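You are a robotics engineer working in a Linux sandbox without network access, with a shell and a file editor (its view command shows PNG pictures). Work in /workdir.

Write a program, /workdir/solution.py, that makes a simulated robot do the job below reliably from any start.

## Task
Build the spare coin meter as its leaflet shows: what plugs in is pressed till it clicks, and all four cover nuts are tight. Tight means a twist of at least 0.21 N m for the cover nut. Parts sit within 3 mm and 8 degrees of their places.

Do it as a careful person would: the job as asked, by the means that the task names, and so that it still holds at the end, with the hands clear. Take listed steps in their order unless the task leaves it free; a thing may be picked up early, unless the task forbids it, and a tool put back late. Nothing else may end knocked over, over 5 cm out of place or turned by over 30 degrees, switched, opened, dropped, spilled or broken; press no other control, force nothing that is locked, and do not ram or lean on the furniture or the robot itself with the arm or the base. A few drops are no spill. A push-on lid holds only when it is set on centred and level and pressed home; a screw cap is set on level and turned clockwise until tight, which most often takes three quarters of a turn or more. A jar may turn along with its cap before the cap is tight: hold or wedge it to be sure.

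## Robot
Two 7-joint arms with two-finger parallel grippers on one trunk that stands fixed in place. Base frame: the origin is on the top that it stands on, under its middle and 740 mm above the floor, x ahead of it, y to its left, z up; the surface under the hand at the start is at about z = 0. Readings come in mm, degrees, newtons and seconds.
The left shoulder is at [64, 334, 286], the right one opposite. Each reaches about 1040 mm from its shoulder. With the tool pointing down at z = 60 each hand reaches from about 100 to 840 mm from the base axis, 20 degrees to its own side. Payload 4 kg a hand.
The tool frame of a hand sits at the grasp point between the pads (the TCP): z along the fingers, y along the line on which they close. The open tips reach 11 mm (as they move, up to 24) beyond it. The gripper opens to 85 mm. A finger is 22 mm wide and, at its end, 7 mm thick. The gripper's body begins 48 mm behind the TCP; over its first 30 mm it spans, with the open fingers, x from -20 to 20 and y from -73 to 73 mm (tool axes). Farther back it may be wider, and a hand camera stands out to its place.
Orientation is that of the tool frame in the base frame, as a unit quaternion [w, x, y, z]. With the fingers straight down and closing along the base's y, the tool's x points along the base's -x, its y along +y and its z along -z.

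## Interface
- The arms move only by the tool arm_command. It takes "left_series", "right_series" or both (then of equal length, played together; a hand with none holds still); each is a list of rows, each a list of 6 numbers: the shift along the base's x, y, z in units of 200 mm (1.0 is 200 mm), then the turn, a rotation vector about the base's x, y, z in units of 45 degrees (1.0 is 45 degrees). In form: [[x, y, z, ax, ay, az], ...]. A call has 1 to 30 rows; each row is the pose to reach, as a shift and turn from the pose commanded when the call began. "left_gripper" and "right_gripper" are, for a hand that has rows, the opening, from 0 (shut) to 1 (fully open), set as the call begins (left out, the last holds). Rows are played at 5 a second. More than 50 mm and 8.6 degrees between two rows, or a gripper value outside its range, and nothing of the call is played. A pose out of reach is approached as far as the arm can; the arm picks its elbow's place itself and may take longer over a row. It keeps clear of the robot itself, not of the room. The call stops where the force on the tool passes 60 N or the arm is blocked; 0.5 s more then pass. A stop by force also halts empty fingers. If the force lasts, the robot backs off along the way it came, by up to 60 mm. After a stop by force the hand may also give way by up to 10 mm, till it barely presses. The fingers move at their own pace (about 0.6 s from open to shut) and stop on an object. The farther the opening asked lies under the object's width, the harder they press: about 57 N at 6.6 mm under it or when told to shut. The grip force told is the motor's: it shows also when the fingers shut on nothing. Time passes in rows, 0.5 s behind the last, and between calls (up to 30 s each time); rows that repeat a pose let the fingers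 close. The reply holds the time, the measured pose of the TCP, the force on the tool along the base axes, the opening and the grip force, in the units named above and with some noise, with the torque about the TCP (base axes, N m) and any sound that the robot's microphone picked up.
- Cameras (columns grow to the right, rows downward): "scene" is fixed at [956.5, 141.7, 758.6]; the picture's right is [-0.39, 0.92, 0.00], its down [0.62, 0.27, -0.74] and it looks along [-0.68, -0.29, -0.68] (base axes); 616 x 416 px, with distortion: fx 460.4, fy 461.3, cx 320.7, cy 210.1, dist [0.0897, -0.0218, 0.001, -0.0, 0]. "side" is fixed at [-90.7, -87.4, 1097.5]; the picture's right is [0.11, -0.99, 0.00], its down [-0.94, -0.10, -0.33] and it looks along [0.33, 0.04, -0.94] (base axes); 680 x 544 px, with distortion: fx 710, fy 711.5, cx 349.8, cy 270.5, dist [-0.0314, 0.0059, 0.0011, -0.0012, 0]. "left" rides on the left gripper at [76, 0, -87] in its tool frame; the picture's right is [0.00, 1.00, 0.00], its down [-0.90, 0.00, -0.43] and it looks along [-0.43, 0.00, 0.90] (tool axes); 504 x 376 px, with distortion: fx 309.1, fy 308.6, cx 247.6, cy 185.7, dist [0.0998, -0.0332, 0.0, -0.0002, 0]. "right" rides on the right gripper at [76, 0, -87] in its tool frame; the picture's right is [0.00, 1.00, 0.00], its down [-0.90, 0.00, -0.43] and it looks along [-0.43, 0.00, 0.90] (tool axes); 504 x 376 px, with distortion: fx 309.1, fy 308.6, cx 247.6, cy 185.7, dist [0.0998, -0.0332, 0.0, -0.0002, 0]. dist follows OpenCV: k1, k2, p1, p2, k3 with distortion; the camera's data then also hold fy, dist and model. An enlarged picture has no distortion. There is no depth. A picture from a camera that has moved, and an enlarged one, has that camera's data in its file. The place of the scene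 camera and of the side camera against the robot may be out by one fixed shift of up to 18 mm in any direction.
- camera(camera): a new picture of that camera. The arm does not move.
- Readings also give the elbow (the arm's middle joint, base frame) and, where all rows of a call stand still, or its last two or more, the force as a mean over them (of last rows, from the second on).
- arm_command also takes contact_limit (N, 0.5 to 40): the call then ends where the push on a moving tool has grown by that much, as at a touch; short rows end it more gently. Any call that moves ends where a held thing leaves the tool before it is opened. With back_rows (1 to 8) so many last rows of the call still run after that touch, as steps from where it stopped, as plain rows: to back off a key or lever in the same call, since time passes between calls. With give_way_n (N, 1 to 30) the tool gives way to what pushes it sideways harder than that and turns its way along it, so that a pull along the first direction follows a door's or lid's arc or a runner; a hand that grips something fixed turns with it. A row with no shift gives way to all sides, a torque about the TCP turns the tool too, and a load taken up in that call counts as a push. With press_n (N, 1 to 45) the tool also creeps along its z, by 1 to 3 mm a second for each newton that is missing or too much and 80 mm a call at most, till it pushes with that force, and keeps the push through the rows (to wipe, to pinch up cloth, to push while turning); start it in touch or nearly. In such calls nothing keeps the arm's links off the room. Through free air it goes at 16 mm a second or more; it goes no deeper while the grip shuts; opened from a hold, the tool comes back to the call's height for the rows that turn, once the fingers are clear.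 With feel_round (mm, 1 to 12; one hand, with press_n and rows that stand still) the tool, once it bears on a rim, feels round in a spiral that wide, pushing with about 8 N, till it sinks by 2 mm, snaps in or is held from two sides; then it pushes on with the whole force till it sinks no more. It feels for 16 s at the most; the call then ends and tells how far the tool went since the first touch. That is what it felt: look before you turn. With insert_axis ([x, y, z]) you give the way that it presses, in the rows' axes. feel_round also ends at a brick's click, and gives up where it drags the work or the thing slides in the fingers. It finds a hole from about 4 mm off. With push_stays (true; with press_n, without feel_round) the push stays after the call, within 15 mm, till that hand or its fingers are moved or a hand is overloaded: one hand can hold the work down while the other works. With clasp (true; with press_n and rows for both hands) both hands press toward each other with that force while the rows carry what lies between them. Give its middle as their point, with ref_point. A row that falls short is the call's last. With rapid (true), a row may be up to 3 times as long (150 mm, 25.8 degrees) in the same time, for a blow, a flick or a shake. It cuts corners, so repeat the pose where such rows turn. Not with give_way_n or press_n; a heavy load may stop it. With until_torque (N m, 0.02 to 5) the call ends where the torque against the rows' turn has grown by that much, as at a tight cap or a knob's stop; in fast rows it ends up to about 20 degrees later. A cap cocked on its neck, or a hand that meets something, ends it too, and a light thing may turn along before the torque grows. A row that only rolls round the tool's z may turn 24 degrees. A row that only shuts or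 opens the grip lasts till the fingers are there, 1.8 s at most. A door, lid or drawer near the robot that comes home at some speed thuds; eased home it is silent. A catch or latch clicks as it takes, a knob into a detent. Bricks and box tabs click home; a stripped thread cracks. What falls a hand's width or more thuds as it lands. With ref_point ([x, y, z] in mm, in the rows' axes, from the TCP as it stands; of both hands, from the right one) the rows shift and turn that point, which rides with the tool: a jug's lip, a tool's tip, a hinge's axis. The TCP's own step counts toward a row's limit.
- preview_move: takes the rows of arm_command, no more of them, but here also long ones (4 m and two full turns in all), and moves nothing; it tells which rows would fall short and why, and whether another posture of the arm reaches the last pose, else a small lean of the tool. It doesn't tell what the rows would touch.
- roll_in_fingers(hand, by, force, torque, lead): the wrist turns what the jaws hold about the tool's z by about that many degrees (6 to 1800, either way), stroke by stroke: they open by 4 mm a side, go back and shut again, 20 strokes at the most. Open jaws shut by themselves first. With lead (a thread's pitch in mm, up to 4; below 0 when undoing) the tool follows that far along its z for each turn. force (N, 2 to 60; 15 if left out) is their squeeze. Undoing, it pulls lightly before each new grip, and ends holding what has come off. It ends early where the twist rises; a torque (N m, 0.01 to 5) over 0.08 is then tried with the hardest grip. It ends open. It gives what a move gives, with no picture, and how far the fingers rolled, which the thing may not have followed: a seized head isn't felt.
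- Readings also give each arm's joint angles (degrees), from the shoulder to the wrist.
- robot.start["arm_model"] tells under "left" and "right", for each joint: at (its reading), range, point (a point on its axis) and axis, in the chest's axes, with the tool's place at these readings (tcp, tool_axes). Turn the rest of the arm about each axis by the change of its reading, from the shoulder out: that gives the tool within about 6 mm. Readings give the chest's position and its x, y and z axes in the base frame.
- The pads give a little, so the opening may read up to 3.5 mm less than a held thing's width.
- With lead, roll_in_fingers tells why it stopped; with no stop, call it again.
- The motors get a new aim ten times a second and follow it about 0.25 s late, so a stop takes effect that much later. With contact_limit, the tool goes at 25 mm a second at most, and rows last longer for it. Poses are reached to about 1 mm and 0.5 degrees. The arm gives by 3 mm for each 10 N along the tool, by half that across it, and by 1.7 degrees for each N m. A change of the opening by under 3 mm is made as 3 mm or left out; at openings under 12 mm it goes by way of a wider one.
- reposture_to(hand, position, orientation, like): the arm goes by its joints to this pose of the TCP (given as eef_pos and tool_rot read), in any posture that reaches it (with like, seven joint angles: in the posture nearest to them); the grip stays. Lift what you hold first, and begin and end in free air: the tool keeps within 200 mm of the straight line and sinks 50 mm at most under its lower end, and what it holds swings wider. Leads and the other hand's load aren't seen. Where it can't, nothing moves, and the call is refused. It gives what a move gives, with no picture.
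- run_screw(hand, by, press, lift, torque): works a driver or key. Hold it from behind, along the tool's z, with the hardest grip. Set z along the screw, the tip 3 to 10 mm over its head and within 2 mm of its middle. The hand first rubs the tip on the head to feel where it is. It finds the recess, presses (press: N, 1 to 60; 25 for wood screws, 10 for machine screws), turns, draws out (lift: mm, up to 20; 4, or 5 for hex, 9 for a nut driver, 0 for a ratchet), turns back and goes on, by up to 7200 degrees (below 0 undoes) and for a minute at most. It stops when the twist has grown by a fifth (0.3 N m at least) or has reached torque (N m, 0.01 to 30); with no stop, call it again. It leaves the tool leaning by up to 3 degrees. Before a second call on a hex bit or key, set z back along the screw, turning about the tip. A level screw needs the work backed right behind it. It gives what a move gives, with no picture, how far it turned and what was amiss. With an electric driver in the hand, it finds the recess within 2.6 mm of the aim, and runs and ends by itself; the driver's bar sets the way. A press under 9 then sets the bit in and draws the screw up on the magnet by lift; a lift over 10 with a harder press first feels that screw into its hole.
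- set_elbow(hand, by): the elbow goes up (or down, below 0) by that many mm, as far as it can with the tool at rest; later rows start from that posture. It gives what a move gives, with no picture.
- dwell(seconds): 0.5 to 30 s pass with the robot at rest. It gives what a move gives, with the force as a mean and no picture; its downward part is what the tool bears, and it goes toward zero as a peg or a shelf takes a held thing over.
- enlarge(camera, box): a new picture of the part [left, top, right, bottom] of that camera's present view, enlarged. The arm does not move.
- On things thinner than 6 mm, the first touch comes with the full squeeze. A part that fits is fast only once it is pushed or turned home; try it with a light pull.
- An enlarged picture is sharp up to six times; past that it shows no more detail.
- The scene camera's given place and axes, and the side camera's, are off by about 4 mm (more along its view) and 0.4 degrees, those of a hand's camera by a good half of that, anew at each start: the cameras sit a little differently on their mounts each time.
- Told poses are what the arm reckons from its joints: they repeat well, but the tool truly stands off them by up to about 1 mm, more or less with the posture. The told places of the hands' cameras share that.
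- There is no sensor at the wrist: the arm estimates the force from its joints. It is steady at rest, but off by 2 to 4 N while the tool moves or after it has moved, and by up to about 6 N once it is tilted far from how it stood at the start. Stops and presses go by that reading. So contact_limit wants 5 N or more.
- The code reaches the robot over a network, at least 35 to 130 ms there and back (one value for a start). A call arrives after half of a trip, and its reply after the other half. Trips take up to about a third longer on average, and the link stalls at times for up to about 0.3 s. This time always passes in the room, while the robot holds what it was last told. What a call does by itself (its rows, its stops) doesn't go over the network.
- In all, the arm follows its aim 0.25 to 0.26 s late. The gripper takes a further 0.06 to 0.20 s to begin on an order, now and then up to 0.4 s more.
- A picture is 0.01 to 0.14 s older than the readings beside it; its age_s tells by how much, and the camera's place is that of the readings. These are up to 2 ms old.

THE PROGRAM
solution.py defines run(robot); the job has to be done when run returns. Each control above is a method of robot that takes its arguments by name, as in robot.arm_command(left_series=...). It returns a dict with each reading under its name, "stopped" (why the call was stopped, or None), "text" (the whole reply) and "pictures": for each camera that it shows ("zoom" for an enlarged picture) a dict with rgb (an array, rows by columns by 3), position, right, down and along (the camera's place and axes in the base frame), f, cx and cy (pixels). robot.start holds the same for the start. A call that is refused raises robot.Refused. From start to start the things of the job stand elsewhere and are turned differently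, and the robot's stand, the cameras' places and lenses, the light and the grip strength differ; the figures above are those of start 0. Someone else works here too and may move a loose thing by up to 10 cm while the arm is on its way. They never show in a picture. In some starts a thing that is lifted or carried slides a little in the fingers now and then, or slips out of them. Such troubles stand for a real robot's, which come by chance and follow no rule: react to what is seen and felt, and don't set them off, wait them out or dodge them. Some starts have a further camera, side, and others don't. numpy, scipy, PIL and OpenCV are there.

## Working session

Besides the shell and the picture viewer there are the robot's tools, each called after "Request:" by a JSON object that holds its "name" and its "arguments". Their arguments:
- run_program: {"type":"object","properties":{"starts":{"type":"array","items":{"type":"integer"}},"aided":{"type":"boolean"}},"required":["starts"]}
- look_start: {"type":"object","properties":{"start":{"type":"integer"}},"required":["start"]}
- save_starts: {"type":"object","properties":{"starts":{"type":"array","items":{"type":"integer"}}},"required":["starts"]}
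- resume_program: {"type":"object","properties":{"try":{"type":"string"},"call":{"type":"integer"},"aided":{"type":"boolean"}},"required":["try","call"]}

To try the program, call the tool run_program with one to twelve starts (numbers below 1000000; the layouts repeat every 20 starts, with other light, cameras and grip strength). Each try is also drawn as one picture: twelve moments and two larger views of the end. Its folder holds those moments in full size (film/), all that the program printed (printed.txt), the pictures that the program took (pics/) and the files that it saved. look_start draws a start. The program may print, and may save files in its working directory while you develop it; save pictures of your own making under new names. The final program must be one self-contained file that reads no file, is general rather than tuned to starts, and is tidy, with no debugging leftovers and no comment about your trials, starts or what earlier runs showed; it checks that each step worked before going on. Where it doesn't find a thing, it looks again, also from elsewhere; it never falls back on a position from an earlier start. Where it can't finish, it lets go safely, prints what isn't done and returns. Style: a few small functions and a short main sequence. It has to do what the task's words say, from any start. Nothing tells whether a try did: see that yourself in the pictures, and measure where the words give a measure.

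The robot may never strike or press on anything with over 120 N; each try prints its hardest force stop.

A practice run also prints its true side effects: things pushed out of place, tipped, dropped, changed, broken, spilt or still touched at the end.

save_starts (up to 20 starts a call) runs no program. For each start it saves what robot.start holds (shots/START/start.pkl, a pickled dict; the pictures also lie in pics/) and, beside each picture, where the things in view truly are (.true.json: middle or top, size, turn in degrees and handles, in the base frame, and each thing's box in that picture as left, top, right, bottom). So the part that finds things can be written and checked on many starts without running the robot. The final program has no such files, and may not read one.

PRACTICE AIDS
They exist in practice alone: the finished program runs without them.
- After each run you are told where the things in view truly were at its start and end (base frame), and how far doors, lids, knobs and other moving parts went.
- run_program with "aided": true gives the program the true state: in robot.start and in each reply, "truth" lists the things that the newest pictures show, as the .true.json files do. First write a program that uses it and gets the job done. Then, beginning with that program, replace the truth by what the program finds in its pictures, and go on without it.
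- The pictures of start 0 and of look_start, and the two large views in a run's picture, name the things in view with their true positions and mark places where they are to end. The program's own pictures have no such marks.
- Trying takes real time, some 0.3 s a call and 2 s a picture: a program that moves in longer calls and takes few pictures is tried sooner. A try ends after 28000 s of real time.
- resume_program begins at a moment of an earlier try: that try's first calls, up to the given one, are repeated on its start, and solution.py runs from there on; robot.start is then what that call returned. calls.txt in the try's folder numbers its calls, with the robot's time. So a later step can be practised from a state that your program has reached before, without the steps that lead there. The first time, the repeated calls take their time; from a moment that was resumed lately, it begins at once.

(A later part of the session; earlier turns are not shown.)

```bash
cd /workdir; cat src/10_geometry.py src/30_parts.py src/40_vision.py
```

```text
import collections
import contextlib
import copy
import functools
import itertools

import cv2
import numpy as np
from scipy.ndimage import maximum_filter1d
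from scipy.spatial.transform import Rotation

X, Y, Z = np.eye(3)


class Trouble(Exception):
    """A step did not work out."""


class OutOfReach(Trouble):
    """An arm cannot take a pose."""


# ---------------------------------------------------------------- geometry (mm, degrees, 4 x 4 poses)

def unit(v):
    return v / (np.linalg.norm(v, axis=-1, keepdims=True) + 1e-12)


def shift(x=0.0, y=0.0, z=0.0):
    T = np.eye(4)
    T[:3, 3] = x, y, z
    return T


def turn(axis, degrees=1.0):
    T = np.eye(4)
    T[:3, :3] = Rotation.from_rotvec(np.multiply(axis, degrees), degrees=True).as_matrix()
    return T


def rotation_vector(T):
    return Rotation.from_matrix(T[:3, :3]).as_rotvec(degrees=True)


def dot(a, b):
    return np.sum(a * b, -1)


def length(v):
    return np.linalg.norm(v, axis=-1)


def angle(a, b):
    return np.degrees(np.arccos(np.clip(dot(unit(a), unit(b)), -1, 1)))


def angle_about(axis, a, b):
    return np.degrees(np.arctan2(dot(np.cross(a, b), axis), dot(a, b)))


def swing(a, b):
    """The least turn that takes direction a to direction b."""
    return turn(unit(np.cross(a, b)), angle(a, b))


def heading(v):
    return np.degrees(np.arctan2(v[..., 1], v[..., 0]))


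def wrap(degrees):
    return (degrees + 180) % 360 - 180


def inverse(T):
    return np.linalg.inv(T)


def carry(T, points):
    return points @ T[:3, :3].T + T[:3, 3]


def at(T, point):
    """The orientation of T at another place."""
    return shift(*(point - T[:3, 3])) @ T


def mismatch(A, B):
    """Distance and angle between two poses."""
    return np.linalg.norm(A[:3, 3] - B[:3, 3]), np.linalg.norm(rotation_vector(inverse(A) @ B))


# ---------------------------------------------------------------- the meter, as its leaflet shows it

def collar(x_size, y_size, wall, bottom, top, chamfer=0, **more):
    a, b = x_size - 2 * wall, y_size - 2 * wall
    mouth = [(a + 2 * chamfer, b + 2 * chamfer, top)] * (chamfer > 0) + [(a, b, top - chamfer)]
    return loft((x_size, y_size, bottom), (x_size, y_size, top), *mouth, (a, b, bottom), **more)


def module(body, plug, top):
    """A plug-in module: a body on a chamfered plug."""
    (a, b, height), (pa, pb, neck) = body, plug
    return block(a, b, neck, height, fillet=1.4) + loft((pa - 3, pb - 3, 0), (pa, pb, 1.5), (pa, pb, neck)) + top


def mat(x_size, y_size):
    """A mat, solid down into the table."""
    return block(x_size, y_size, 0, 9, step=5) + solid([block(x_size, y_size, -20, 9, step=100)])


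STUDS = [(x, y) for x in (-87, 87) for y in (-97, 97)]
PINS = [(-68, -43), (68, -43), (-68, 43)]

ROBOT = union([*(rod(96, 0, 300, x=60, y=y) + block(30, 60, 0, 80, x=15, y=y) for y in (-330, 330)), rod(100, 0, 400), block(100, 60, 0, 110, x=50)])

SHAPES = {
    "left mat": mat(309, 240) + solid(block(150, 10, 9, 21, x=36, y=y) for y in (-55, 55)),
    "right mat": (mat(309, 258) + collar(23, 33, 5, 9, 17, x=-3.5, y=-43.5) + collar(25, 25, 5, 9, 17, x=-1, y=-100)
                  + solid(block(80, 8, 9, 17, x=95, y=y) for y in (-4, 86))),
    "leaflet": (loft((300, 420, 0), x=150, step=5) + solid(block(10, 420, -3, 0, x=x, step=100) for x in range(5, 300, 10))
                ).moved(shift(z=3.5) @ turn(Y, -60)),
    "case": union([
        loft((200, 220, 0), (200, 220, 49), (191.8, 211.8, 49), (191.8, 211.8, 5), step=5), solid([block(196, 216, 0, 5)]),
        *(rod(18, 5, 48.7, x=x, y=y, step=3) + rod(5.5, 48.7, 66.7, x=x, y=y, step=3) for x, y in STUDS),
        *(rod(9.2, 5, 13, x=x, y=y + 52) for x, y in PINS + [(68, 43)]), *(rod(4, 13, 22, x=x, y=y + 52) for x, y in PINS),
        collar(48, 32, 3, 5, 16.8, x=-50, y=-28, step=3), collar(29.3, 19.3, 4.5, 5, 14.7, x=22, y=-28, step=3),
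        collar(118.3, 48, 3.1, 5, 14.7, y=-77.9, step=3)]),
    "board": union([
        block(150, 100, 0, 1.6, step=3), *(loft((6.2, 1.6), x=x, y=y) for x, y in PINS),
        collar(26, 32, 3.75, 1.6, 9.7, 1.2, x=-48, y=-16), collar(34, 24, 3.75, 1.6, 9.7, 1.2, x=48, y=-16),
        collar(50, 22, 3.75, 1.6, 9.7, 1.2, y=32), loft((20, 1.6), (20, 9.7), (14.7, 9.7), (12.4, 8.5), (12.4, 1.6), x=-48, y=28),
        block(30, 26, 1.6, 25.4, y=-14, fillet=0.6), block(15, 29, 1.6, 26.2, y=-14, fillet=1.5),
        rod(10.5, 1.6, 40, x=50, y=30), rod(5.5, 40, 51, x=50, y=30)]),
    "cover": union([
        block(200, 220, 0, 3, step=5), *(loft((7, 3), x=x, y=y) for x, y in STUDS), loft((47.2, 17.2, 3), y=84),
        loft((14.3, 3), x=50, y=82), loft((38, 14.2, 3), x=-50, y=-28), block(59, 13, 3, 21.7, y=4, fillet=1.5)]),
    "timer": module((32, 22, 30), (26, 16, 7), loft((26, 16, 30))),
    "relay": module((24, 30, 30), (18, 24, 7), loft((18, 24, 30))),
    "fuse": rod(18, 7, 25.6) + solid([rod(12, 25.6, 27)]) + loft((9.3, 0), (11.9, 1.3), (11.9, 7)),
    "display": module((52, 22, 30), (42, 14, 7), loft((46, 16, 30))),
    "sensor": module((28, 16, 27), (20, 10, 9), block(24, 3.5, 27, 28.4)),
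    "chute": loft((37, 21, 0), (40, 24, 1.5), (40, 24, 35.5)) + loft((40, 16, 35.5), (40, 16, 38), (36, 12, 38), (32, 8, 35.8)),
    "token box": collar(110, 40, 3, 4.3, 40) + block(6, 34, 4.3, 40) + block(110, 40, 0, 4.3),
    "nut": (loft((15.7, -4.3), (15.7, 0), (8.2, 0), (6.4, -1)).moved(turn(X, 180))
            + loft((27.7, 4.3), (27.7, 13.2), (27, 14), (8.2, 14), (6.6, 13))),
    "mouthpiece": (block(37, 11, 0, 4.8) + loft((48, 22, 4.8), (48, 22, 17), (36, 10, 17), (30, 3.7, 13.8))
                   + wire((18, 5, 17), (18, 11, 17), (15, 11, 13.8), (15, 11, 17), (15, 5, 17))),
    "cap": (loft((23.8, -15.4), (23.8, 0), (8.6, 0), (6.5, -1.2), fillet=(1.8, 0.6, 0, 0)).moved(turn(X, 180))
            + solid([rod(20, 10, 15.4)])),
}

CEILING = 75                                    # nothing of the meter stands higher
ROUND = ("fuse", "nut", "cap")
ONE_WAY = ("case", "board", "cover")

# Where a part is held: the middle and the size of a block in it, and the axes along which the fingers may close.
HOLDS = {
    "board": ((0, -14, 14), (30, 26, 24), "x"),
    "cover": ((0, 4, 12.5), (59, 13, 18), "y"),
    "token box": ((0, 0, 28), (6, 34, 24), "x"),
    "timer": ((0, 0, 18.5), (32, 22, 23), "xyz"),
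    "relay": ((0, 0, 18.5), (24, 30, 23), "xyz"),
    "display": ((0, 0, 18.5), (52, 22, 23), "xyz"),
    "fuse": ((0, 0, 17), (18, 1, 20), "xz"),
    "sensor": ((0, 0, 18), (28, 16, 18), "xyz"),
    "chute": ((0, 0, 19), (40, 24, 36), "xyz"),
    "nut": ((0, 0, 9), (27.7, 1, 10), "x"),
    "mouthpiece": ((0, 0, 11), (48, 22, 12), "xy"),
    "cap": ((0, 0, 8.5), (23.8, 1, 14), "x"),
}

# In the leaflet's order: the part, its seat in the case, how high over that it first touches and within what height
# it has caught, the push that it takes (N), and whether it clicks.
Step = collections.namedtuple("Step", "kind seat entry caught push clicks")
STEPS = [
    Step("board", (0, 52, 14.5), 8, 2.5, 20, False),
    Step("timer", (48, 36, 18), 7, 4.5, 45, True),
    Step("relay", (-48, 36, 18), 7, 4.5, 45, True),
    Step("display", (0, 84, 18), 7, 4.5, 45, True),
    Step("fuse", (-48, 80, 18.5), 7, 4.5, 45, True),
    Step("sensor", (22, -28, 6.8), 9, 5.5, 45, True),
    Step("chute", (-50, -28, 6), 11, 3, 20, False),
    Step("token box", (0, -78, 6), 9, 3, 20, False),
    Step("cover", (0, 0, 50), 17, 3, 15, False),
    *(Step("nut", (x, y, 54), 13, 10, 8, False) for x, y in STUDS),
    Step("mouthpiece", (-50, -28, 49.5), 5, 3, 45, True),
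    Step("cap", (50, 82, 55), 11, 8, 45, True),
]
NUT_TORQUE, NUT_PITCH = 0.35, 1.0


# ---------------------------------------------------------------- seeing

class View:
    """An undistorted picture, its camera's pose, and what of the hand stands in front of it."""

    def __init__(self, picture, pose, blind=Shape(), tool=None):
        self.pose, self.blind, self.tool = pose, blind, tool
        self.f, self.centre = picture["f"], np.array([picture["cx"], picture["cy"]])
        self.rgb = picture["rgb"]
        self.size = np.array(self.rgb.shape[1::-1])

    def from_tool(self):
        """The same view, in the frame of the tool that took it."""
        view = copy.copy(self)
        view.pose, view.blind = inverse(self.tool) @ self.pose, self.blind.moved(inverse(self.tool))
        return view

    def slopes(self):
        fine, broad = (cv2.GaussianBlur(self.rgb.astype(np.float32), (0, 0), blur) for blur in (0.9, 5))
        return [cv2.Sobel(fine, -1, *order, scale=1 / 8) / (broad + 25) for order in ((1, 0), (0, 1))]

    @property
    def eye(self):
        return self.pose[:3, 3]

    def project(self, points):
        """Pixels of the points, and the pixels per mm there."""
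        p = (points - self.eye) @ self.pose[:3, :3]
        scale = self.f / np.maximum(p[..., 2], 1)
        return p[..., :2] * scale[..., None] + self.centre, scale

    def sees(self, points, others):
        pixels = self.project(points)[0]
        seen = ((pixels > 3) & (pixels < self.size - 4)).all(1)
        if seen.any():
            seen[seen] = ~(self.blind + others).hides(points[seen], self.eye)
        return seen

    def in_sight(self, pixels, z, others):
        """At which of these pixels nothing hides the level z."""
        rays = ((pixels - self.centre) / self.f) @ self.pose[:3, :2].T + self.pose[:3, 2]
        points = self.eye + rays * (z - self.eye[2]) / rays[..., 2:]
        return ~(self.blind + others).hides(points.reshape(-1, 3), self.eye).reshape(points.shape[:-1])

    def uncovered(self, shape):
        """The mask of the pixels that neither the hand nor this shape takes up."""
        mask = np.ones(self.size[::-1], np.uint8)
        for corners in self.project((self.blind + shape).corners())[0]:
            cv2.fillConvexPoly(mask, cv2.convexHull(np.rint(corners).astype(np.int32)), 0)
        return cv2.erode(mask, disc(3))

    def match(self, points, tangents, reach):
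        """For each point of an edge: the picture's edge nearby, as a direction, a distance along it and a weight."""
        pixels, scale = self.project(points)
        along = unit(self.project(points + tangents)[0] - pixels)
        across = along[:, ::-1] * (1, -1)
        span = int(reach * scale.mean() + 2.5)
        steps = np.arange(-span, span + 1)
        grid = (pixels[:, None] + steps[:, None] * across[:, None]).astype(np.float32)
        gx, gy = (cv2.remap(g, grid, None, cv2.INTER_LINEAR) for g in self.slopes)
        crossing, running = (np.linalg.norm(gx * d[:, :1, None] + gy * d[:, 1:, None], axis=2) for d in (across, along))
        before, here, after = crossing[:, :-2], crossing[:, 1:-1], crossing[:, 2:]
        strength = np.maximum(here - 2.5 * running[:, 1:-1], 0) * (here >= before) * (here > after)
        offset = (steps[1:-1] + 0.5 * (after - before) / np.maximum(2 * here - before - after, 1e-6) * (strength > 0))
        offset = offset / scale[:, None]
        weight = strength ** 2 / (strength ** 2 + 0.015 ** 2)
        best = np.argmax(weight * strength ** 0.15 * np.exp(-2 * (offset / (reach + 1 / scale.mean())) ** 2), 1)
        rows = np.arange(len(points))
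        direction = unit(np.cross(tangents, points - self.eye))
        direction *= np.sign(((direction @ self.pose[:3, :2]) * across).sum(1, keepdims=True))
        return direction, offset[rows, best], weight[rows, best]

    def ways(self, points, tangents):
        """Which of 12 directions the edges take in the picture."""
        return np.rint(heading(self.project(points + tangents)[0] - self.project(points)[0]) / 15).astype(int) % 12

    def edge_maps(self, pixel):
        """How clearly an edge runs through each place, for 12 directions, in pixels of the given size."""
        gx, gy = self.slopes
        xx, xy, yy = ((a * b).sum(2) for a, b in ((gx, gx), (gx, gy), (gy, gy)))
        maps = []
        for a in np.radians(np.arange(12) * 15):
            running = xx * np.cos(a) ** 2 + xy * np.sin(2 * a) + yy * np.sin(a) ** 2
            strength = np.maximum(np.sqrt(np.abs(xx + yy - running)) - 2.5 * np.sqrt(np.abs(running)), 0)
            clear = cv2.blur((strength ** 2 / (strength ** 2 + 0.015 ** 2)).astype(np.float32), (2, 2))
            clear = cv2.GaussianBlur(cv2.dilate(clear, disc(pixel / 2)), (0, 0), 0.3 * pixel)
            maps.append(cv2.resize(clear, None, fx=1 / pixel, fy=1 / pixel, interpolation=cv2.INTER_AREA))
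        return np.array(maps)


PLAN = np.stack(np.meshgrid(np.arange(-90, 690, 1.5), np.arange(690, -600, -1.5), [0]), -1)[:, :, 0]


def from_above(views, z, covering=ROBOT, ground=None):
    """One view from straight above, put together as if everything lay at the height z (over the ground), and where it shows anything."""
    points = PLAN + Z * (z + ground.under(PLAN)[..., None] if ground else z)
    layers = []
    for view in views:
        pixels = view.project(points)[0].astype(np.float32)
        shown = cv2.remap(view.uncovered(covering), pixels, None, cv2.INTER_NEAREST) > 0
        if ground:
            rays = view.eye - points[shown]
            shown[shown] = np.all([ground.gaps(points[shown] + rays * rise / rays[:, 2:]) > 0 for rise in (8, 16, 26, 38)], 0)
        layers.append(np.where(shown[..., None], cv2.remap(view.rgb, pixels, None, cv2.INTER_LINEAR), np.int16(999)))
    layers = np.sort(layers, 0)
    count = (layers[..., :1] < 999).sum(0, keepdims=True)
    median = sum(np.take_along_axis(layers, k, 0)[0] for k in (np.maximum(count - 1, 0) // 2, count // 2)) / 2
    picture = dict(rgb=np.minimum(median, 255).astype(np.uint8), f=1e7 / 1.5, cx=0, cy=0)
    return View(picture, shift(*PLAN[0, 0] + 1e7 * Z) @ turn(X, 180)), count[0, ..., 0] > 0


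def visible_edges(shape, T, view, others):
    """The shape cut down to the edges that this view can show."""
    placed = shape.moved(T)
    points, tangents, keep = placed.outline(view.eye)
    keep[keep] = view.sees(points, placed + others) & (angle(tangents, points - view.eye) % 165 > 15)
    return Shape(edges=shape.edges[keep], kinds=shape.kinds[keep])


def edge_equations(edges, T, view, reach):
    """Weighted equations for the small move of the shape (turn about its origin, shift) that the view asks for."""
    points, tangents, _ = edges.moved(T).outline(view.eye)
    if len(points) == 0:
        return np.zeros((0, 6)), np.zeros(0), np.zeros(0)
    direction, offset, weight = view.match(points, tangents, reach)
    tolerance = max(0.4 * reach, 0.8 / view.project(T[:3, 3])[1])
    weight = weight / (1 + (offset / tolerance) ** 4)
    return np.hstack([np.cross(points - T[:3, 3], direction) * np.pi / 180, direction]), offset, weight


def nudge(T, step):
    return at(turn(step[:3]) @ T, T[:3, 3] + step[3:])


Fit = collections.namedtuple("Fit", "pose share count")


def fit(shape, T, views, others, reaches, stiffness=(0,) * 6):
    """Moves the shape onto the edges in the views. Gives its pose, the share of its edges found, and their number."""
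    moved, stiffness = np.zeros(6), np.diag(stiffness)
    for reach in reaches:
        seen = [visible_edges(shape, T, view, others) for view in views]
        for _ in range(3):
            J, offset, weight = map(np.concatenate, zip(*(edge_equations(e, T, v, reach) for e, v in zip(seen, views))))
            step = np.linalg.solve((J.T * weight) @ J + stiffness + 0.2 * np.eye(6), J.T @ (weight * offset) - stiffness @ moved)
            T, moved = nudge(T, step), moved + step
    return Fit(T, weight.sum() / (len(weight) + 10), len(weight))


def lattice(span, cell):
    return np.stack(np.meshgrid(*(np.arange(-(s // cell), s // cell + 1) * cell for s in span)), -1).reshape(-1, 3)


def capture(shape, T, views, others, span, cell):
    """Shifts the shape, within the span, to where most of its edges lie on edges of the views."""
    moves, score = lattice(span, cell), 0
    for view in views:
        points, tangents, _ = visible_edges(shape, T, view, others).moved(T).outline(view.eye)
        if len(points):
            every, pixel = 1 + len(points) // 300, cell * view.project(points)[1].mean()
            maps = view.edge_maps(pixel)
            u, v = np.clip((view.project(points[::every] + moves[:, None])[0] + 0.5) / pixel, 0, np.array(maps.shape[:0:-1]) - 1).astype(int).T
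            score = score + every * maps[view.ways(points, tangents)[::every, None], v, u].sum(0)
    return shift(*moves[np.argmax(score - 1e-3 * np.linalg.norm(moves, axis=1))]) @ T


def sphere(count):
    """Directions spread evenly over a sphere."""
    z = 1 - (2 * np.arange(count) + 1) / count
    a = np.arange(count) * np.pi * (3 - 5 ** 0.5)
    return np.stack([np.sqrt(1 - z * z) * np.cos(a), np.sqrt(1 - z * z) * np.sin(a), z], 1)


SIGHTS = np.vstack([Z, sphere(250)])


@functools.cache
def aspect(shape, sight):
    """Some points and tangents of the edges that show from far off in one of the SIGHTS."""
    eye = shape.middle + 2000 * SIGHTS[sight]
    points, tangents, _ = shape.outline(eye)
    shown = ~shape.hides(points, eye) & (angle(tangents, SIGHTS[sight]) % 165 > 15)
    every = 1 + len(shape.edges) // 400
    return points[shown][::every], tangents[shown][::every]


def search(shape, turns, foot, span, views, cell, count, others=Shape()):
    """The likeliest poses of the shape with one of these orientations, standing within the span of that place."""
    moves, tables, middle = lattice(span, cell), [], foot + shape.middle[2] * Z
    for view in views:
        centre, scale = view.project(middle)
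        lookup = np.rint((view.project(middle + moves)[0] - centre) / (scale * cell)).astype(int)
        u, v = np.abs(lookup).max(0)
        maps = 100 * view.edge_maps(scale * cell) - 45
        maps *= view.in_sight((np.dstack(np.indices(maps.shape[1:])[::-1]) + 0.5) * scale * cell, middle[2], others)
        maps = np.pad(maps, ((0, 0), (v, v), (u, u))).astype(np.int16)
        windows = np.lib.stride_tricks.sliding_window_view(maps, (2 * v + 1, 2 * u + 1), (1, 2))
        tables.append((view, scale * cell, windows, (lookup + (u, v)) @ (1, 2 * u + 1)))
    found = []
    for R in turns:
        T, score = shape.standing(R, foot), 0
        for view, pixel, windows, lookup in tables:
            points, tangents = aspect(shape, np.argmax(SIGHTS @ ((view.eye - middle) @ R[:3, :3])))
            points, tangents = carry(T, points), carry(R, tangents)
            u, v = np.clip((view.project(points)[0] + 0.5) / pixel, 0, np.array(windows.shape[2:0:-1]) - 1).astype(int).T
            score = score + windows[view.ways(points, tangents), v, u].sum(0, dtype=np.int16).ravel()[lookup].astype(int)
        found.append((score.max(), shift(*moves[score.argmax()]) @ T))
    best = []
    for _, T in sorted(found, key=lambda pair: -pair[0]):
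        if all(distance > 6 or degrees > 25 for distance, degrees in (mismatch(T, other) for other in best)):
            best.append(T)
        if len(best) == count:
            break
    return best


@functools.cache
def tumbles(kind):
    """The orientations in which a part may lie, bar those that look the same."""
    if kind in ONE_WAY:
        ups = [(up, 360, 5) for up in (Z, *sphere(400)[:45])]
    elif kind in ROUND:
        ups = [(Z, 1, 1), (-Z, 1, 1), *((turn(Y, tilt)[:3, 2], 360, 12) for tilt in range(15, 180, 15))]
    else:
        ups = [(Z, 180, 4), (-Z, 180, 4), (X, 360, 6), (Y, 360, 6), *((up, 360, 12) for up in sphere(110) if up[0] > 0)]
    return [turn(Z, yaw) @ swing(up + 1e-6, Z) for up, whole, step in ups for yaw in range(0, whole, step)]


def merit(found):
    """How well a fit is borne out; a part seldom lies upside down."""
    return (found.share - 0.3 - 0.03 * (found.pose[2, 2] < -0.5)) * found.count


def lies_on(body, others, relief):
    """Tells whether a body rests on the table or on other things, neither over them nor sunk into them."""
    points = body.edges[:, 0]
    return relief.gaps(body.middle) > -2 and relief.gap(points) < 9 and np.minimum(others.distance(points), points[:, 2]).min() > -6.5


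def locate(kind, place, views, others, guesses=()):
    """The best fit of a small part that lies somehow on top of whatever is near this place."""
    shape, body, relief = SHAPES[kind], shift(*HOLDS[kind][0]), Relief(others, 0)
    ground = np.minimum(relief.under(place + lattice((20, 20, 0), 2)), CEILING)
    starts, best = list(guesses), Fit(np.eye(4), 0, 1e6)
    for z in np.arange(ground.min() + 2, ground.max() + 8, 16):
        starts += search(shape, tumbles(kind), np.append(place[:2], z), (22, 22, 8), views, 2, 6, others)
    while True:
        fits = [fit(shape, capture(shape, T, views, others, (4, 4, 4), 1), views, others, (2, 1.2, 0.8)) for T in starts]
        found = max([best, *(f for f in fits if lies_on(shape.moved(f.pose), others, relief))], key=merit)
        if merit(found) < merit(best) + 5:
            return best
        best, starts = found, [found.pose @ body @ turn(X, a) @ inverse(body) for a in (0, 90, 180, 270)]


def relocate(shape, pose, views, others, stiffness):
    """The best fit of a large thing that lies about at this pose, or has been pushed aside from it."""
    turns = [turn(Z, yaw) @ at(pose, 0) for yaw in range(-12, 13, 2)]
    foot = np.append(carry(pose, shape.middle)[:2], carry(pose, shape.edges[:, 0])[:, 2].min())
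    starts = [capture(shape, T, views, others, (8, 8, 5), 1.2) for T in (pose, *search(shape, turns, foot, (60, 60, 0), views, 3, 1))]
    return max((fit(shape, T, views, others, (3, 2, 1.2, 0.8), stiffness) for T in starts), key=lambda found: found.share)


def best_views(views, shape, T, count):
    points = carry(T, shape.edges[::10, 0])
    return sorted(views, key=lambda view: angle(view.eye - T[:3, 3], Z) / 300 - view.sees(points, Shape()).mean())[:count]


def blur(picture, mm):
    return cv2.GaussianBlur(picture.astype(np.float32), (0, 0), mm / 1.5)


def clues(rgb, shown, ground, table):
    """For a view from above: the kinds of small parts that look alike, how large they show, and where something looks like them."""
    logs = np.log(rgb + np.float32(10))
    red, green, blue = (logs - np.median(logs[table & shown & (ground == 0)], 0)).transpose(2, 0, 1)
    light, redness, warmth = (red + green + blue) / 3, red - green, (red + green) / 2 - blue
    plain = (np.abs(warmth) < 0.25) & (redness > -0.25)
    flat = cv2.morphologyEx(np.where(shown, ground, 99), cv2.MORPH_GRADIENT, disc(4)) < 10
    grain = blur(np.abs(blur(light, 1) - blur(light, 3)) * flat * plain, 3)
    contrast = light - blur(light * shown, 20) / (blur(shown, 20) + 1e-3)
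    return [(("timer",), 8, warmth < -0.4),
            (("cap",), 8, (redness > 0.8) & (light > -0.9)),
            (("relay", "sensor", "nut"), 8, np.clip(warmth / 0.15 - 0.8, 0, 1) * (redness > -0.3 * warmth) * (redness < warmth)),
            (("display",), 8, (light < -0.7) & (redness > -0.06) & (grain < 0.08)),
            (("chute", "mouthpiece"), 11, np.clip(grain / 0.07 - 0.3, 0, 1)),
            (("fuse",), 6, plain * np.clip(contrast / 0.4 - 0.3, 0, 1) * np.clip(light / 0.3 + 0.3, 0, 1))]
```

```bash
cd /workdir; cat src/50_arm.py src/60_world.py
```

```text
# ---------------------------------------------------------------- the arms

DOWN = turn(X, 180)                                              # tool pointing down, its camera on the +x side
CAMERA = shift(76, 0, -86) @ turn(Y, -25.52) @ turn(Z, 90)       # a hand camera in its tool's frame
UPPER_ARM, FOREARM, WRIST = 421, 314, 310                        # link lengths, the last from the wrist's centre to the TCP
OPEN = 85
FINGER_STRIPS = wire((0, 44.35, -24.9), (0, 44.35, 9.2), (0, 49.5, 9.2), (0, 49.5, -24.9), (0, 44.35, -24.9), step=1).moved(shift(11))


def tip_depth(width):
    """How far the finger tips reach beyond the TCP."""
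    return np.sqrt(57.15 ** 2 - (width / 2 - 4.9) ** 2) - 32.3


@functools.cache
def fingers(width):
    tip = tip_depth(width)
    return union(block(22, 7, tip - 37.5, tip, y=side * (width / 2 + 3.5), step=50)
                 + block(15, 7, tip - 45, tip - 6.5, y=side * (width / 2 + 10.5), step=50) for side in (-1, 1))


@functools.cache
def palm(width):
    tip = tip_depth(width)
    knuckles = [block(32, 35, tip - 56, tip - 42, y=side * (width / 2 + 17.5)) + block(39, 50, tip - 72, tip - 56, y=side * (0.3 * width + 27))
                for side in (-1, 1)]
    return solid([*knuckles, block(26, 40, -123, -83, x=-42), block(40, 0.3 * width + 128, -100, tip - 72), rod(80, -160, -98), rod(94, -WRIST, -160)])


@functools.cache
def finger_skin(width):
    return fingers(width).skin(5, faces=2)


@functools.cache
def palm_skin(width):
    points = (palm(width) + block(38, 26, -26, 1).moved(CAMERA) + block(36, 16, -128, -105, x=55)).skin(15)
    return points[(points[:, 2] > -130) | (np.arange(len(points)) % 5 == 0)]


def rows_to(start, poses):
    """The rows of arm_command that lead through these poses."""
    rows, last = [], np.zeros(3)
    for T in poses:
        v = rotation_vector(T @ inverse(start))
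        last = min((v + k * 360 * unit(v) for k in (-1, 0, 1)), key=lambda w: length(w - last))
        rows.append([*((T[:3, 3] - start[:3, 3]) / 200).tolist(), *(last / 45).tolist()])
    return rows


def straight(A, B, step=45.0):
    """Poses along the straight way from A to B."""
    distance, degrees = mismatch(A, B)
    count = int(max(distance / step, degrees / 8)) + 1
    v = rotation_vector(B @ inverse(A))
    return [at(turn(v, k / count) @ A, A[:3, 3] + (B[:3, 3] - A[:3, 3]) * k / count) for k in range(1, count + 1)]


class Arm:
    def __init__(self, robot, name, room):
        self.robot, self.name, self.room, self.reply = robot, name, room, robot.start
        self.side = 1 if name == "left" else -1
        self.shoulder = np.array([60.0, 330 * self.side, 286])
        self.lens = robot.start["pictures"][name]
        self.mount, self.offsets = np.eye(4), []        # how the camera truly sits, and how its told places differ from the tool's
        self.held = self.grip = None                    # the thing in the fingers, and the tool's pose in its frame
        self.out_of_reach, self.heard = [], ""

    def read(self, key):
        return self.reply[f"{self.name}_{key}"]

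    @property
    def tool(self):
        T = shift(*self.read("eef_pos"))
        T[:3, :3] = Rotation.from_quat(np.roll(self.read("tool_rot"), -1)).as_matrix()
        return T

    def wrist(self, T):
        return T[..., :3, 3] - WRIST * T[..., :3, 2] - self.shoulder

    def bends(self, T):
        """For tool poses, with the elbow straight up: the forearm's direction, and the wrist's bend and two rolls."""
        wrist, ahead = self.wrist(T), T[..., :3, 2]
        across, stretch = unit(np.cross(Z, wrist)), length(wrist)[..., None]
        cosine = np.clip((stretch ** 2 + FOREARM ** 2 - UPPER_ARM ** 2) / (2 * FOREARM * stretch), -1, 1)
        forearm = unit(wrist) * cosine + np.cross(across, unit(wrist)) * np.sqrt(1 - cosine ** 2)
        hinge = unit(np.cross(forearm, ahead))
        return forearm, angle(forearm, ahead), angle_about(forearm, across, hinge), angle_about(ahead, -hinge, T[..., :3, 1])

    def strain(self, T):
        """How hard it is for the arm to take these tool poses: about 0 to 5, infinite where it cannot."""
        wrist = self.wrist(T)
        forearm, bend, first_roll, last_roll = self.bends(T)
        stretch, radius, bearing, twist = length(wrist), length(wrist[..., :2]), heading(wrist) * self.side, wrap(first_roll + last_roll)
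        outward = unit(wrist[..., :2])
        nearest = np.clip(outward @ -self.shoulder[:2], 0, np.maximum(radius, length((wrist - FOREARM * forearm)[..., :2])))
        to_trunk = length(self.shoulder[:2] + nearest[..., None] * outward)
        spare = np.array([(stretch - 255) / 40, (722 - stretch) / 40, (radius - 150) / 60, (168 - np.abs(bearing)) / 60, (110 - bend) / 15,
                          (165 - np.abs(twist)) / 50, (to_trunk - 100) / 60])
        strain = (np.clip(1 - spare, 0, 1) ** 2).sum(0) * 2 + (twist / 150) ** 2 + (bearing < -100) + (stretch / 700) ** 2
        strain += np.abs(twist - wrap(2 * first_roll) / 2) > 150
        for failed in self.out_of_reach:
            strain += 10 * (length(wrist - self.wrist(failed)) < 70) * (angle(T[..., :3, 0], failed[:3, 0]) < 40)
        return np.where(spare.min(0) > 0, strain, np.inf)

    def posture(self, T, wound):
        """A tool pose as the wrist's bearing and radius, the TCP's height, two leans, and the twist that is nearest to wound."""
        wrist = self.wrist(T)
        local = turn(Z, -heading(wrist)) @ T
        lean = swing(-Z, local[:3, 2])
        twist = heading((inverse(lean @ DOWN) @ local)[:3, 0])
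        return np.array([heading(wrist), length(wrist[:2]), T[2, 3], *rotation_vector(lean)[:2], wound + wrap(twist - wound)])

    def pose(self, bearing, radius, height, lean_x=0, lean_y=0, twist=0):
        T = turn(Z, bearing) @ turn([lean_x, lean_y, 0]) @ DOWN @ turn(Z, twist)
        x, y, _ = self.shoulder + radius * turn(Z, bearing)[:3, 0] + WRIST * T[:3, 2]
        return shift(x, y, height) @ T

    def swing_to(self, T):
        """Poses that swing the arm round its shoulder to T: tucked in past the trunk, and never through the wrist's end stop."""
        joints = self.read("joint angles")
        stops = [self.posture(self.tool, (joints[4] + joints[6]) * self.side), self.posture(T, wrap(sum(self.bends(T)[2:])))]
        if (stops[0][0] * self.side < -100) != (stops[1][0] * self.side < -100):
            stops[1:1] = [np.array([stop[0], 200, 330, 0, 0, stop[5]]) for stop in stops]
        poses = [self.tool]
        for a, b in zip(stops, stops[1:]):
            rough = [self.pose(*posture) for posture in np.linspace(a, b, 9)]
            steps = np.max(list(map(mismatch, rough, rough[1:])), 0) / (43, 7.6)
            poses += [self.pose(*posture) for posture in np.linspace(a, b, int(8 * steps.max()) + 2)[1:]]
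        return poses

    def way_to(self, T):
        """Poses that lead up and well over everything, to T or to a place right above it."""
        load = [carry(inverse(self.grip), self.held.shape.skin(12))] if self.held else []
        body = np.vstack([finger_skin(40), palm_skin(OPEN), *load])
        way = self.swing_to(T)
        lifts = maximum_filter1d([max(0, 15 - self.room.gap(carry(P, body))) for P in way], 3)
        way = [self.tool, *(shift(z=lift) @ P for lift, P in zip(lifts, way))]
        return [P for A, B in zip(way, way[1:]) if max(mismatch(A, B)) > 0.1 for P in straight(A, B)] + way[-1:]

    def can_follow(self, poses):
        rows = rows_to(self.tool, poses[::-1 - len(poses) // 30][::-1])
        return "fall short" not in self.robot.preview_move(**{f"{self.name}_series": rows})["text"]

    def take(self, reply):
        """Notes the readings and the sounds of a reply, and where the held part is by now."""
        self.reply = reply
        self.heard += "".join(line for line in reply["text"].splitlines() if line.startswith("heard"))
        if self.held:
            part = self.held
            part.pose = self.tool @ inverse(self.grip)
            if "left the tool" in str(reply["stopped"]) or self.read("width") < 2:
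                part.found, self.held = False, None
                raise Trouble(f"the {part.kind} slipped out of the fingers")

    def play(self, poses, width=None, **options):
        """Moves through the poses. Gives the reason if the move was stopped."""
        if width is not None:
            options[f"{self.name}_gripper"] = float(min(width, OPEN)) / OPEN
        for first in range(0, len(poses), 30):
            self.take(self.robot.arm_command(**{f"{self.name}_series": rows_to(self.tool, poses[first:first + 30])}, **options))
            if self.reply["stopped"]:
                return self.reply["stopped"]

    def move(self, poses, width=None, **options):
        """A move that has to run to its end."""
        stopped = self.play(poses, width, **options)
        if stopped:
            raise Trouble(stopped)

    def glide(self, *poses):
        """A slow move from pose to pose. At a touch it goes back to where it began."""
        start = self.tool
        if self.play([P for A, B in zip((start, *poses), poses) for P in straight(A, B, 5)], contact_limit=15):
            self.play(straight(self.tool, start, 10))
            raise Trouble(f"the {self.name} hand met something")

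    def settle(self, T, tries=4):
        for _ in range(tries):
            self.move(straight(self.tool, T))
            distance, degrees = mismatch(self.tool, T)
            if distance < 0.4 and degrees < 0.2:
                break

    def rise(self, height):
        self.move(straight(self.tool, shift(z=height) @ self.tool, 18))

    def press(self, force, rows=12, feel=0):
        """Pushes straight down with that force, and gives way to the sides or feels round for a hole."""
        self.play([self.tool] * rows, press_n=force, insert_axis=[0, 0, -1], **(dict(feel_round=feel) if feel else dict(give_way_n=3)))

    def ease(self):
        """Takes most of the push off."""
        if self.read("contact_force")[2] > 11:
            self.press(5, 5)

    def let_go(self, opening):
        """Opens the fingers and draws them back."""
        self.held = None
        self.play([self.tool] * 3, opening)
        self.play(straight(self.tool, self.tool @ shift(z=-40), 8))

    def unwind(self):
        """Rises and brings the arm back into its plain posture, at once or else in stages."""
        self.play(straight(self.tool, shift(z=max(0, 380 - self.tool[2, 3])) @ self.tool))
        bearing = np.clip(heading(self.wrist(self.tool)), -60, 60)
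        T, plain = self.pose(bearing, 330, 380), np.array([-self.side * bearing, 5, 0, 90, 0, 85, 0])
        goal = dict(hand=self.name, position=T[:3, 3].tolist(), orientation=np.roll(Rotation.from_matrix(T[:3, :3]).as_quat(), 1).tolist())
        for most in (360, 0, 25, 25, 12, 25, 25, 360, 25, 12, 25, 360):
            joints = self.read("joint angles")
            if np.abs(plain - joints).max() > 20:
                with contextlib.suppress(self.robot.Refused):
                    self.take(self.robot.reposture_to(like=(joints + np.clip(plain - joints, -most, most)).tolist(), **goal))

    def travel(self, T, width=None, onward=()):
        """Goes to T over everything else, and slowly down to it, if the poses onward from there are in reach too."""
        way = self.way_to(T)
        if not self.can_follow([*way, T, *onward]):
            self.unwind()
            way = self.way_to(T)
            if not self.can_follow([*way, T, *onward]):
                self.out_of_reach += [T, *onward]
                raise OutOfReach(f"the {self.name} arm cannot get there")
        self.move(way, width)
        if way[-1][2, 3] > T[2, 3] + 1:
            self.glide(T)
        self.settle(T, 1)

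    def park(self):
        T = self.pose(65 * self.side, 300, 340)
        if mismatch(self.tool, T)[0] > 20:
            self.travel(T)

    def viewpoint(self, target, bearing, slant, distance, twist, leeway):
        """The most upright tool pose that has the camera there, seen from the target, and the target in its picture."""
        sight = -(turn(Z, bearing) @ turn(Y, slant))[:3, 2]
        camera = turn(Z, heading(target - self.shoulder) + twist) @ DOWN @ CAMERA
        seen = sight @ camera[:3, :3]
        seen = np.append(np.clip(seen[:2] / seen[2], (-leeway, -0.7 * leeway), (leeway, -0.05)), 1)
        return at(swing(camera[:3, :3] @ seen, sight) @ camera, target - distance * sight) @ inverse(CAMERA)

    def viewpoints(self, target, size, others, start):
        """Up to three easy tool poses that show so many mm round the target from well apart."""
        distance = 190 + 0.45 * size
        choices = np.array(list(itertools.product(range(start, start + 360, 30), (18, 30, 42), (0, 50), (-80, 0, 80))))
        poses = np.array([self.viewpoint(target, bearing, slant, distance + farther, twist, 0.6 - size / 2 / distance)
                          for bearing, slant, farther, twist in choices])
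        eyes = (poses @ CAMERA)[:, :3, 3]
        patch = target + lattice((10, 10, 0), 10) + 5 * Z
        cost = self.strain(poses) + angle(poses[:, :3, 2], -Z) / 30 + np.abs(choices[:, 1] - 30) / 20 + choices[:, 2] / 50
        for k in np.flatnonzero(cost < np.inf):
            free = self.room.gap(carry(poses[k], np.vstack([finger_skin(OPEN), palm_skin(OPEN)]))) > 10
            cost[k] += 5 * others.hides(patch, eyes[k]).mean() if free else np.inf
        last = self.tool
        for _ in range(3):
            k = np.argmin(cost + angle(poses[:, :3, 0], last[:3, 0]) / 150)
            if cost[k] < np.inf:
                last = poses[k]
                apart = angle(eyes - target, eyes[k] - target)
                cost += np.where(apart < 12, np.inf, np.maximum(45 - apart, 0) / 6)
                yield last

    def picture(self, target=None, size=None):
        """A view from where the hand is: all of it, or enlarged to show so many mm round the target."""
        full = np.array(self.lens["rgb"].shape[1::-1])
        low, high = full * 0, full
        if target is not None:
            p = carry(inverse(self.tool @ CAMERA @ self.mount), target)
            bend = 1 + self.lens["dist"][0] * (p[:2] @ p[:2]) / p[2] ** 2
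            half = np.clip(size / 2 * self.lens["f"] / p[2] / full[1], 1 / 12, 1 / 2) * full
            middle = np.clip(p[:2] / p[2] * self.lens["f"] * bend + (self.lens["cx"], self.lens["cy"]), half, full - half)
            low, high = middle - half, middle + half
        picture = self.robot.enlarge(camera=self.name, box=[round(v) for v in (*low, *high)])["pictures"]["zoom"]
        told = np.vstack([np.transpose([picture[key] for key in ("right", "down", "along", "position")]), (0, 0, 0, 1)]) @ inverse(CAMERA)
        self.offsets.append((self.tool - told)[:3, 3])
        tool, width = shift(*np.median(self.offsets, 0)) @ told, round(self.read("width"))
        return View(picture, tool @ CAMERA @ self.mount, (fingers(width) + palm(width)).moved(tool), tool)

    def calibrate(self):
        """Finds how the camera sits on its mount, from where it sees the open fingers."""
        views = []
        for bearing in (5, 25, 45, 65):
            self.travel(self.pose(bearing * self.side, 300, 340), OPEN)
            views += [self.picture(carry(self.tool, np.array([0, y, -5])), 55).from_tool() for y in (-46, 46)]
            for view in views:
                view.blind = Shape()
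            T = capture(FINGER_STRIPS, np.eye(4), views, Shape(), (11, 8, 16), 0.6)
            found = fit(FINGER_STRIPS, T, views, Shape(), (0.8, 0.5, 0.3), (1e6, 1e6, 1e6, 0, 0, 0))
            if found.share > 0.7:
                break
        self.mount = inverse(found.pose @ CAMERA) @ CAMERA


# ---------------------------------------------------------------- what is where

LEVEL = (1e5, 1e5, 0, 0, 0, 300)                # the stiffness of a fit for what stands flat on the table
BENCH = {"left mat": (0, 260), "right mat": (0, -270), "leaflet": (168, 0)}                  # roughly, against each other
LARGE = {"case": (0, 49), "cover": (21, 3), "board": (17, 5), "token box": (9, 40)}          # usual height of the foot, and of the face over it
SWEEP = ((65, 250, -3), (25, 280, 3), (5, 420, 22), (-25, 430, 22), (-50, 400, 15), (-35, 250, -3), (-85, 250, -3))


class Thing:
    """A thing on the table. While it is not found, its pose is the last one known, if any."""

    def __init__(self, kind, pose=None):
        self.kind, self.shape, self.pose = kind, SHAPES[kind], pose
        self.found, self.seen_by = pose is not None, None

    def note(self, pose, arm=None):
        self.pose, self.found, self.seen_by = pose, True, arm

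    @property
    def body(self):
        return self.shape.moved(self.pose)

    @property
    def middle(self):
        return carry(self.pose, self.shape.middle)


def footprints(things, margin):
    """Where these things are, seen from above."""
    return Relief(solid(thing.body for thing in things), margin).under(PLAN) > 0


class World:
    def __init__(self, robot):
        self.arms = [Arm(robot, name, Relief(Shape(), 0, 265)) for name in ("right", "left")]
        self.meter, self.bench, self.parts = Thing("case"), [], [Thing(step.kind) for step in STEPS]
        self.hopes = collections.defaultdict(lambda: np.ones(PLAN.shape[:2]))       # lower where it has looked before
        self.random = np.random.default_rng(0)

    @property
    def things(self):
        return [self.meter, *self.parts]

    def others(self, *but):
        return ROBOT + solid(thing.body for thing in (*self.bench, *self.things) if thing.found and thing not in but)

    def within(self, points, ahead, aside):
        """Which points are at most so far behind the leaflet's foot and beside its middle."""
        x, y, _ = np.moveaxis(carry(inverse(self.bench[-1].pose), points), -1, 0)
        return (x < ahead) & (np.abs(y) < aside)

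    def arm_near(self, point):
        return self.arms[int(point[1] > self.meter.pose[1, 3])]

    def make_way(self, arm):
        for other in self.arms:
            if other is not arm:
                other.park()

    def sweep(self, arm):
        """Views of all the table round this arm."""
        self.make_way(arm)
        if not arm.offsets:
            arm.calibrate()
        for bearing, radius, lean in SWEEP:
            camera = shift(*arm.shoulder[:2]) @ turn(Z, bearing * arm.side) @ shift(radius, 0, 430) @ turn(Y, -lean)
            arm.travel(camera @ DOWN @ shift(-76, 0, 86), OPEN)
            yield arm.picture()

    def close_up(self, arm, target, size, others):
        self.make_way(arm)
        views = []
        for T in arm.viewpoints(target, size, others, self.random.integers(30)):
            with contextlib.suppress(OutOfReach):
                arm.travel(T, OPEN)
                views.append(arm.picture(target, size))
        return views

    def find_large(self, thing, views):
        """Looks for a large thing as it usually lies, and for one that got lost also at a slant round its last place."""
        foot, face = LARGE[thing.kind]
        shape, others, found = thing.shape, self.others(), []
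        turns = [turn(Z, yaw) for yaw in range(0, 360 if thing.kind in ONE_WAY else 180, 3)]
        starts = search(shape, turns, np.array([330, 40, foot]), (240, 500, 0), [from_above(views, foot + face)[0]], 3, 3)
        if thing.pose is not None and foot > 0:
            for place in np.append(thing.middle[:2], 30) + lattice((70, 70, 0), 70):
                starts += search(shape, tumbles(thing.kind), place, (36, 36, 32), best_views(views, shape, at(thing.pose, place), 3), 4, 1)
        for T in starts:
            best = best_views(views, shape, T, 4)
            T = capture(shape, T, best, others, (7, 7, 7 * (foot > 0)), 1.7)
            found.append(fit(shape, T, best, others, (4, 3, 2, 1.2), np.multiply(LEVEL, foot == 0)))
        thing.note(max(found, key=lambda f: f.share * f.count / (f.count + 100)).pose)

    def find_bench(self, views):
        mats = union(SHAPES[kind].moved(shift(*place)) for kind, place in BENCH.items() if "mat" in kind)
        bench, = search(mats, [turn(Z, yaw) for yaw in range(-10, 11)], np.array([330, 40, 0]), (150, 250, 0), [from_above(views, 9)[0]], 4, 1)
        others = self.others()
        for kind, place in BENCH.items():
            shape, T = SHAPES[kind], bench @ shift(*place)
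            best = best_views(views, shape, T, 5)
            self.bench.append(Thing(kind, fit(shape, capture(shape, T, best, others, (20, 20, 0), 2), best, others, (4, 3, 2), LEVEL).pose))
        for arm in self.arms:
            arm.room = Relief(ROBOT + self.bench[-1].body, 15, CEILING)

    def identify(self, parts, place, least_share):
        """Looks closely at a place. Tells whether one of these parts lies there."""
        arm, others = self.arm_near(place), self.others()
        views = self.close_up(arm, place, 100, others)
        if len(views) > 1:
            fits = {kind: locate(kind, place, views, others) for kind in {part.kind for part in parts}}
            part = max(parts, key=lambda part: fits[part.kind].share)
            if fits[part.kind].share > least_share:
                part.note(fits[part.kind].pose, arm)
        return any(part.found for part in parts)

    def find_small(self, views):
        """Looks closely at the places whose colour is most like that of the small parts that are missing."""
        relief = Relief(self.others(), 0)
        plan, shown = from_above(views, 10, ROBOT + self.bench[-1].body, relief)
        ground, table = relief.under(PLAN), shown & self.within(PLAN, 140, 560) & (PLAN[..., 0] > -50)
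        usual = 1 - 0.65 * footprints((thing for thing in self.things if thing.kind in LARGE), 3)
        for kinds, size, looks in clues(plan.rgb, shown, ground, self.within(PLAN, 0, 400) & (PLAN[..., 0] > 50)):
            hope, misses = self.hopes[kinds], 0
            while misses < 7 and (wanted := [part for part in self.parts if part.kind in kinds and not part.found]):
                spots = looks * table * ~footprints((part for part in self.parts if part.found and part.kind not in LARGE), 6)
                likely = np.max([usual if part.pose is None else 0.2 + np.exp(-(length((PLAN - part.middle)[..., :2]) / 140) ** 2)
                                 for part in wanted], 0)
                peak = np.unravel_index(np.argmax((blur(spots, size) - blur(spots, 3 * size)) * likely * hope), hope.shape)
                hit = self.identify(wanted, PLAN[peak] + Z * max(16, ground[peak] + 4), 0.37 + 0.05 * hope[peak])
                hope[length(PLAN - PLAN[peak]) < 18] *= 0.7 if hit else 0.3
                misses += not hit

    def survey(self):
        """Looks over the whole table for all that is not found."""
        views = [view for arm in self.arms for view in self.sweep(arm)]
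        self.bench = []
        for thing in self.things:
            if thing.kind in LARGE and not thing.found:
                self.find_large(thing, views)
        self.find_bench(views)
        self.find_small(views)

    def examine(self, thing, arm):
        """Measures from close by, with this arm's camera, how a thing lies."""
        others = self.others(thing)
        views = self.close_up(arm, thing.middle, max(100, thing.shape.span + 10), others)
        if len(views) < 2:
            raise OutOfReach(f"the {arm.name} arm cannot look at the {thing.kind}")
        if thing.kind in LARGE:
            found = relocate(thing.shape, thing.pose, views, others, np.multiply(LEVEL, 0.1 * (thing is self.meter)))
        else:
            found = locate(thing.kind, thing.middle, views, others, [thing.pose])
        if found.share < 0.34:
            thing.found = False
            raise Trouble(f"the {thing.kind} is not where it was")
        thing.note(found.pose, arm)
```

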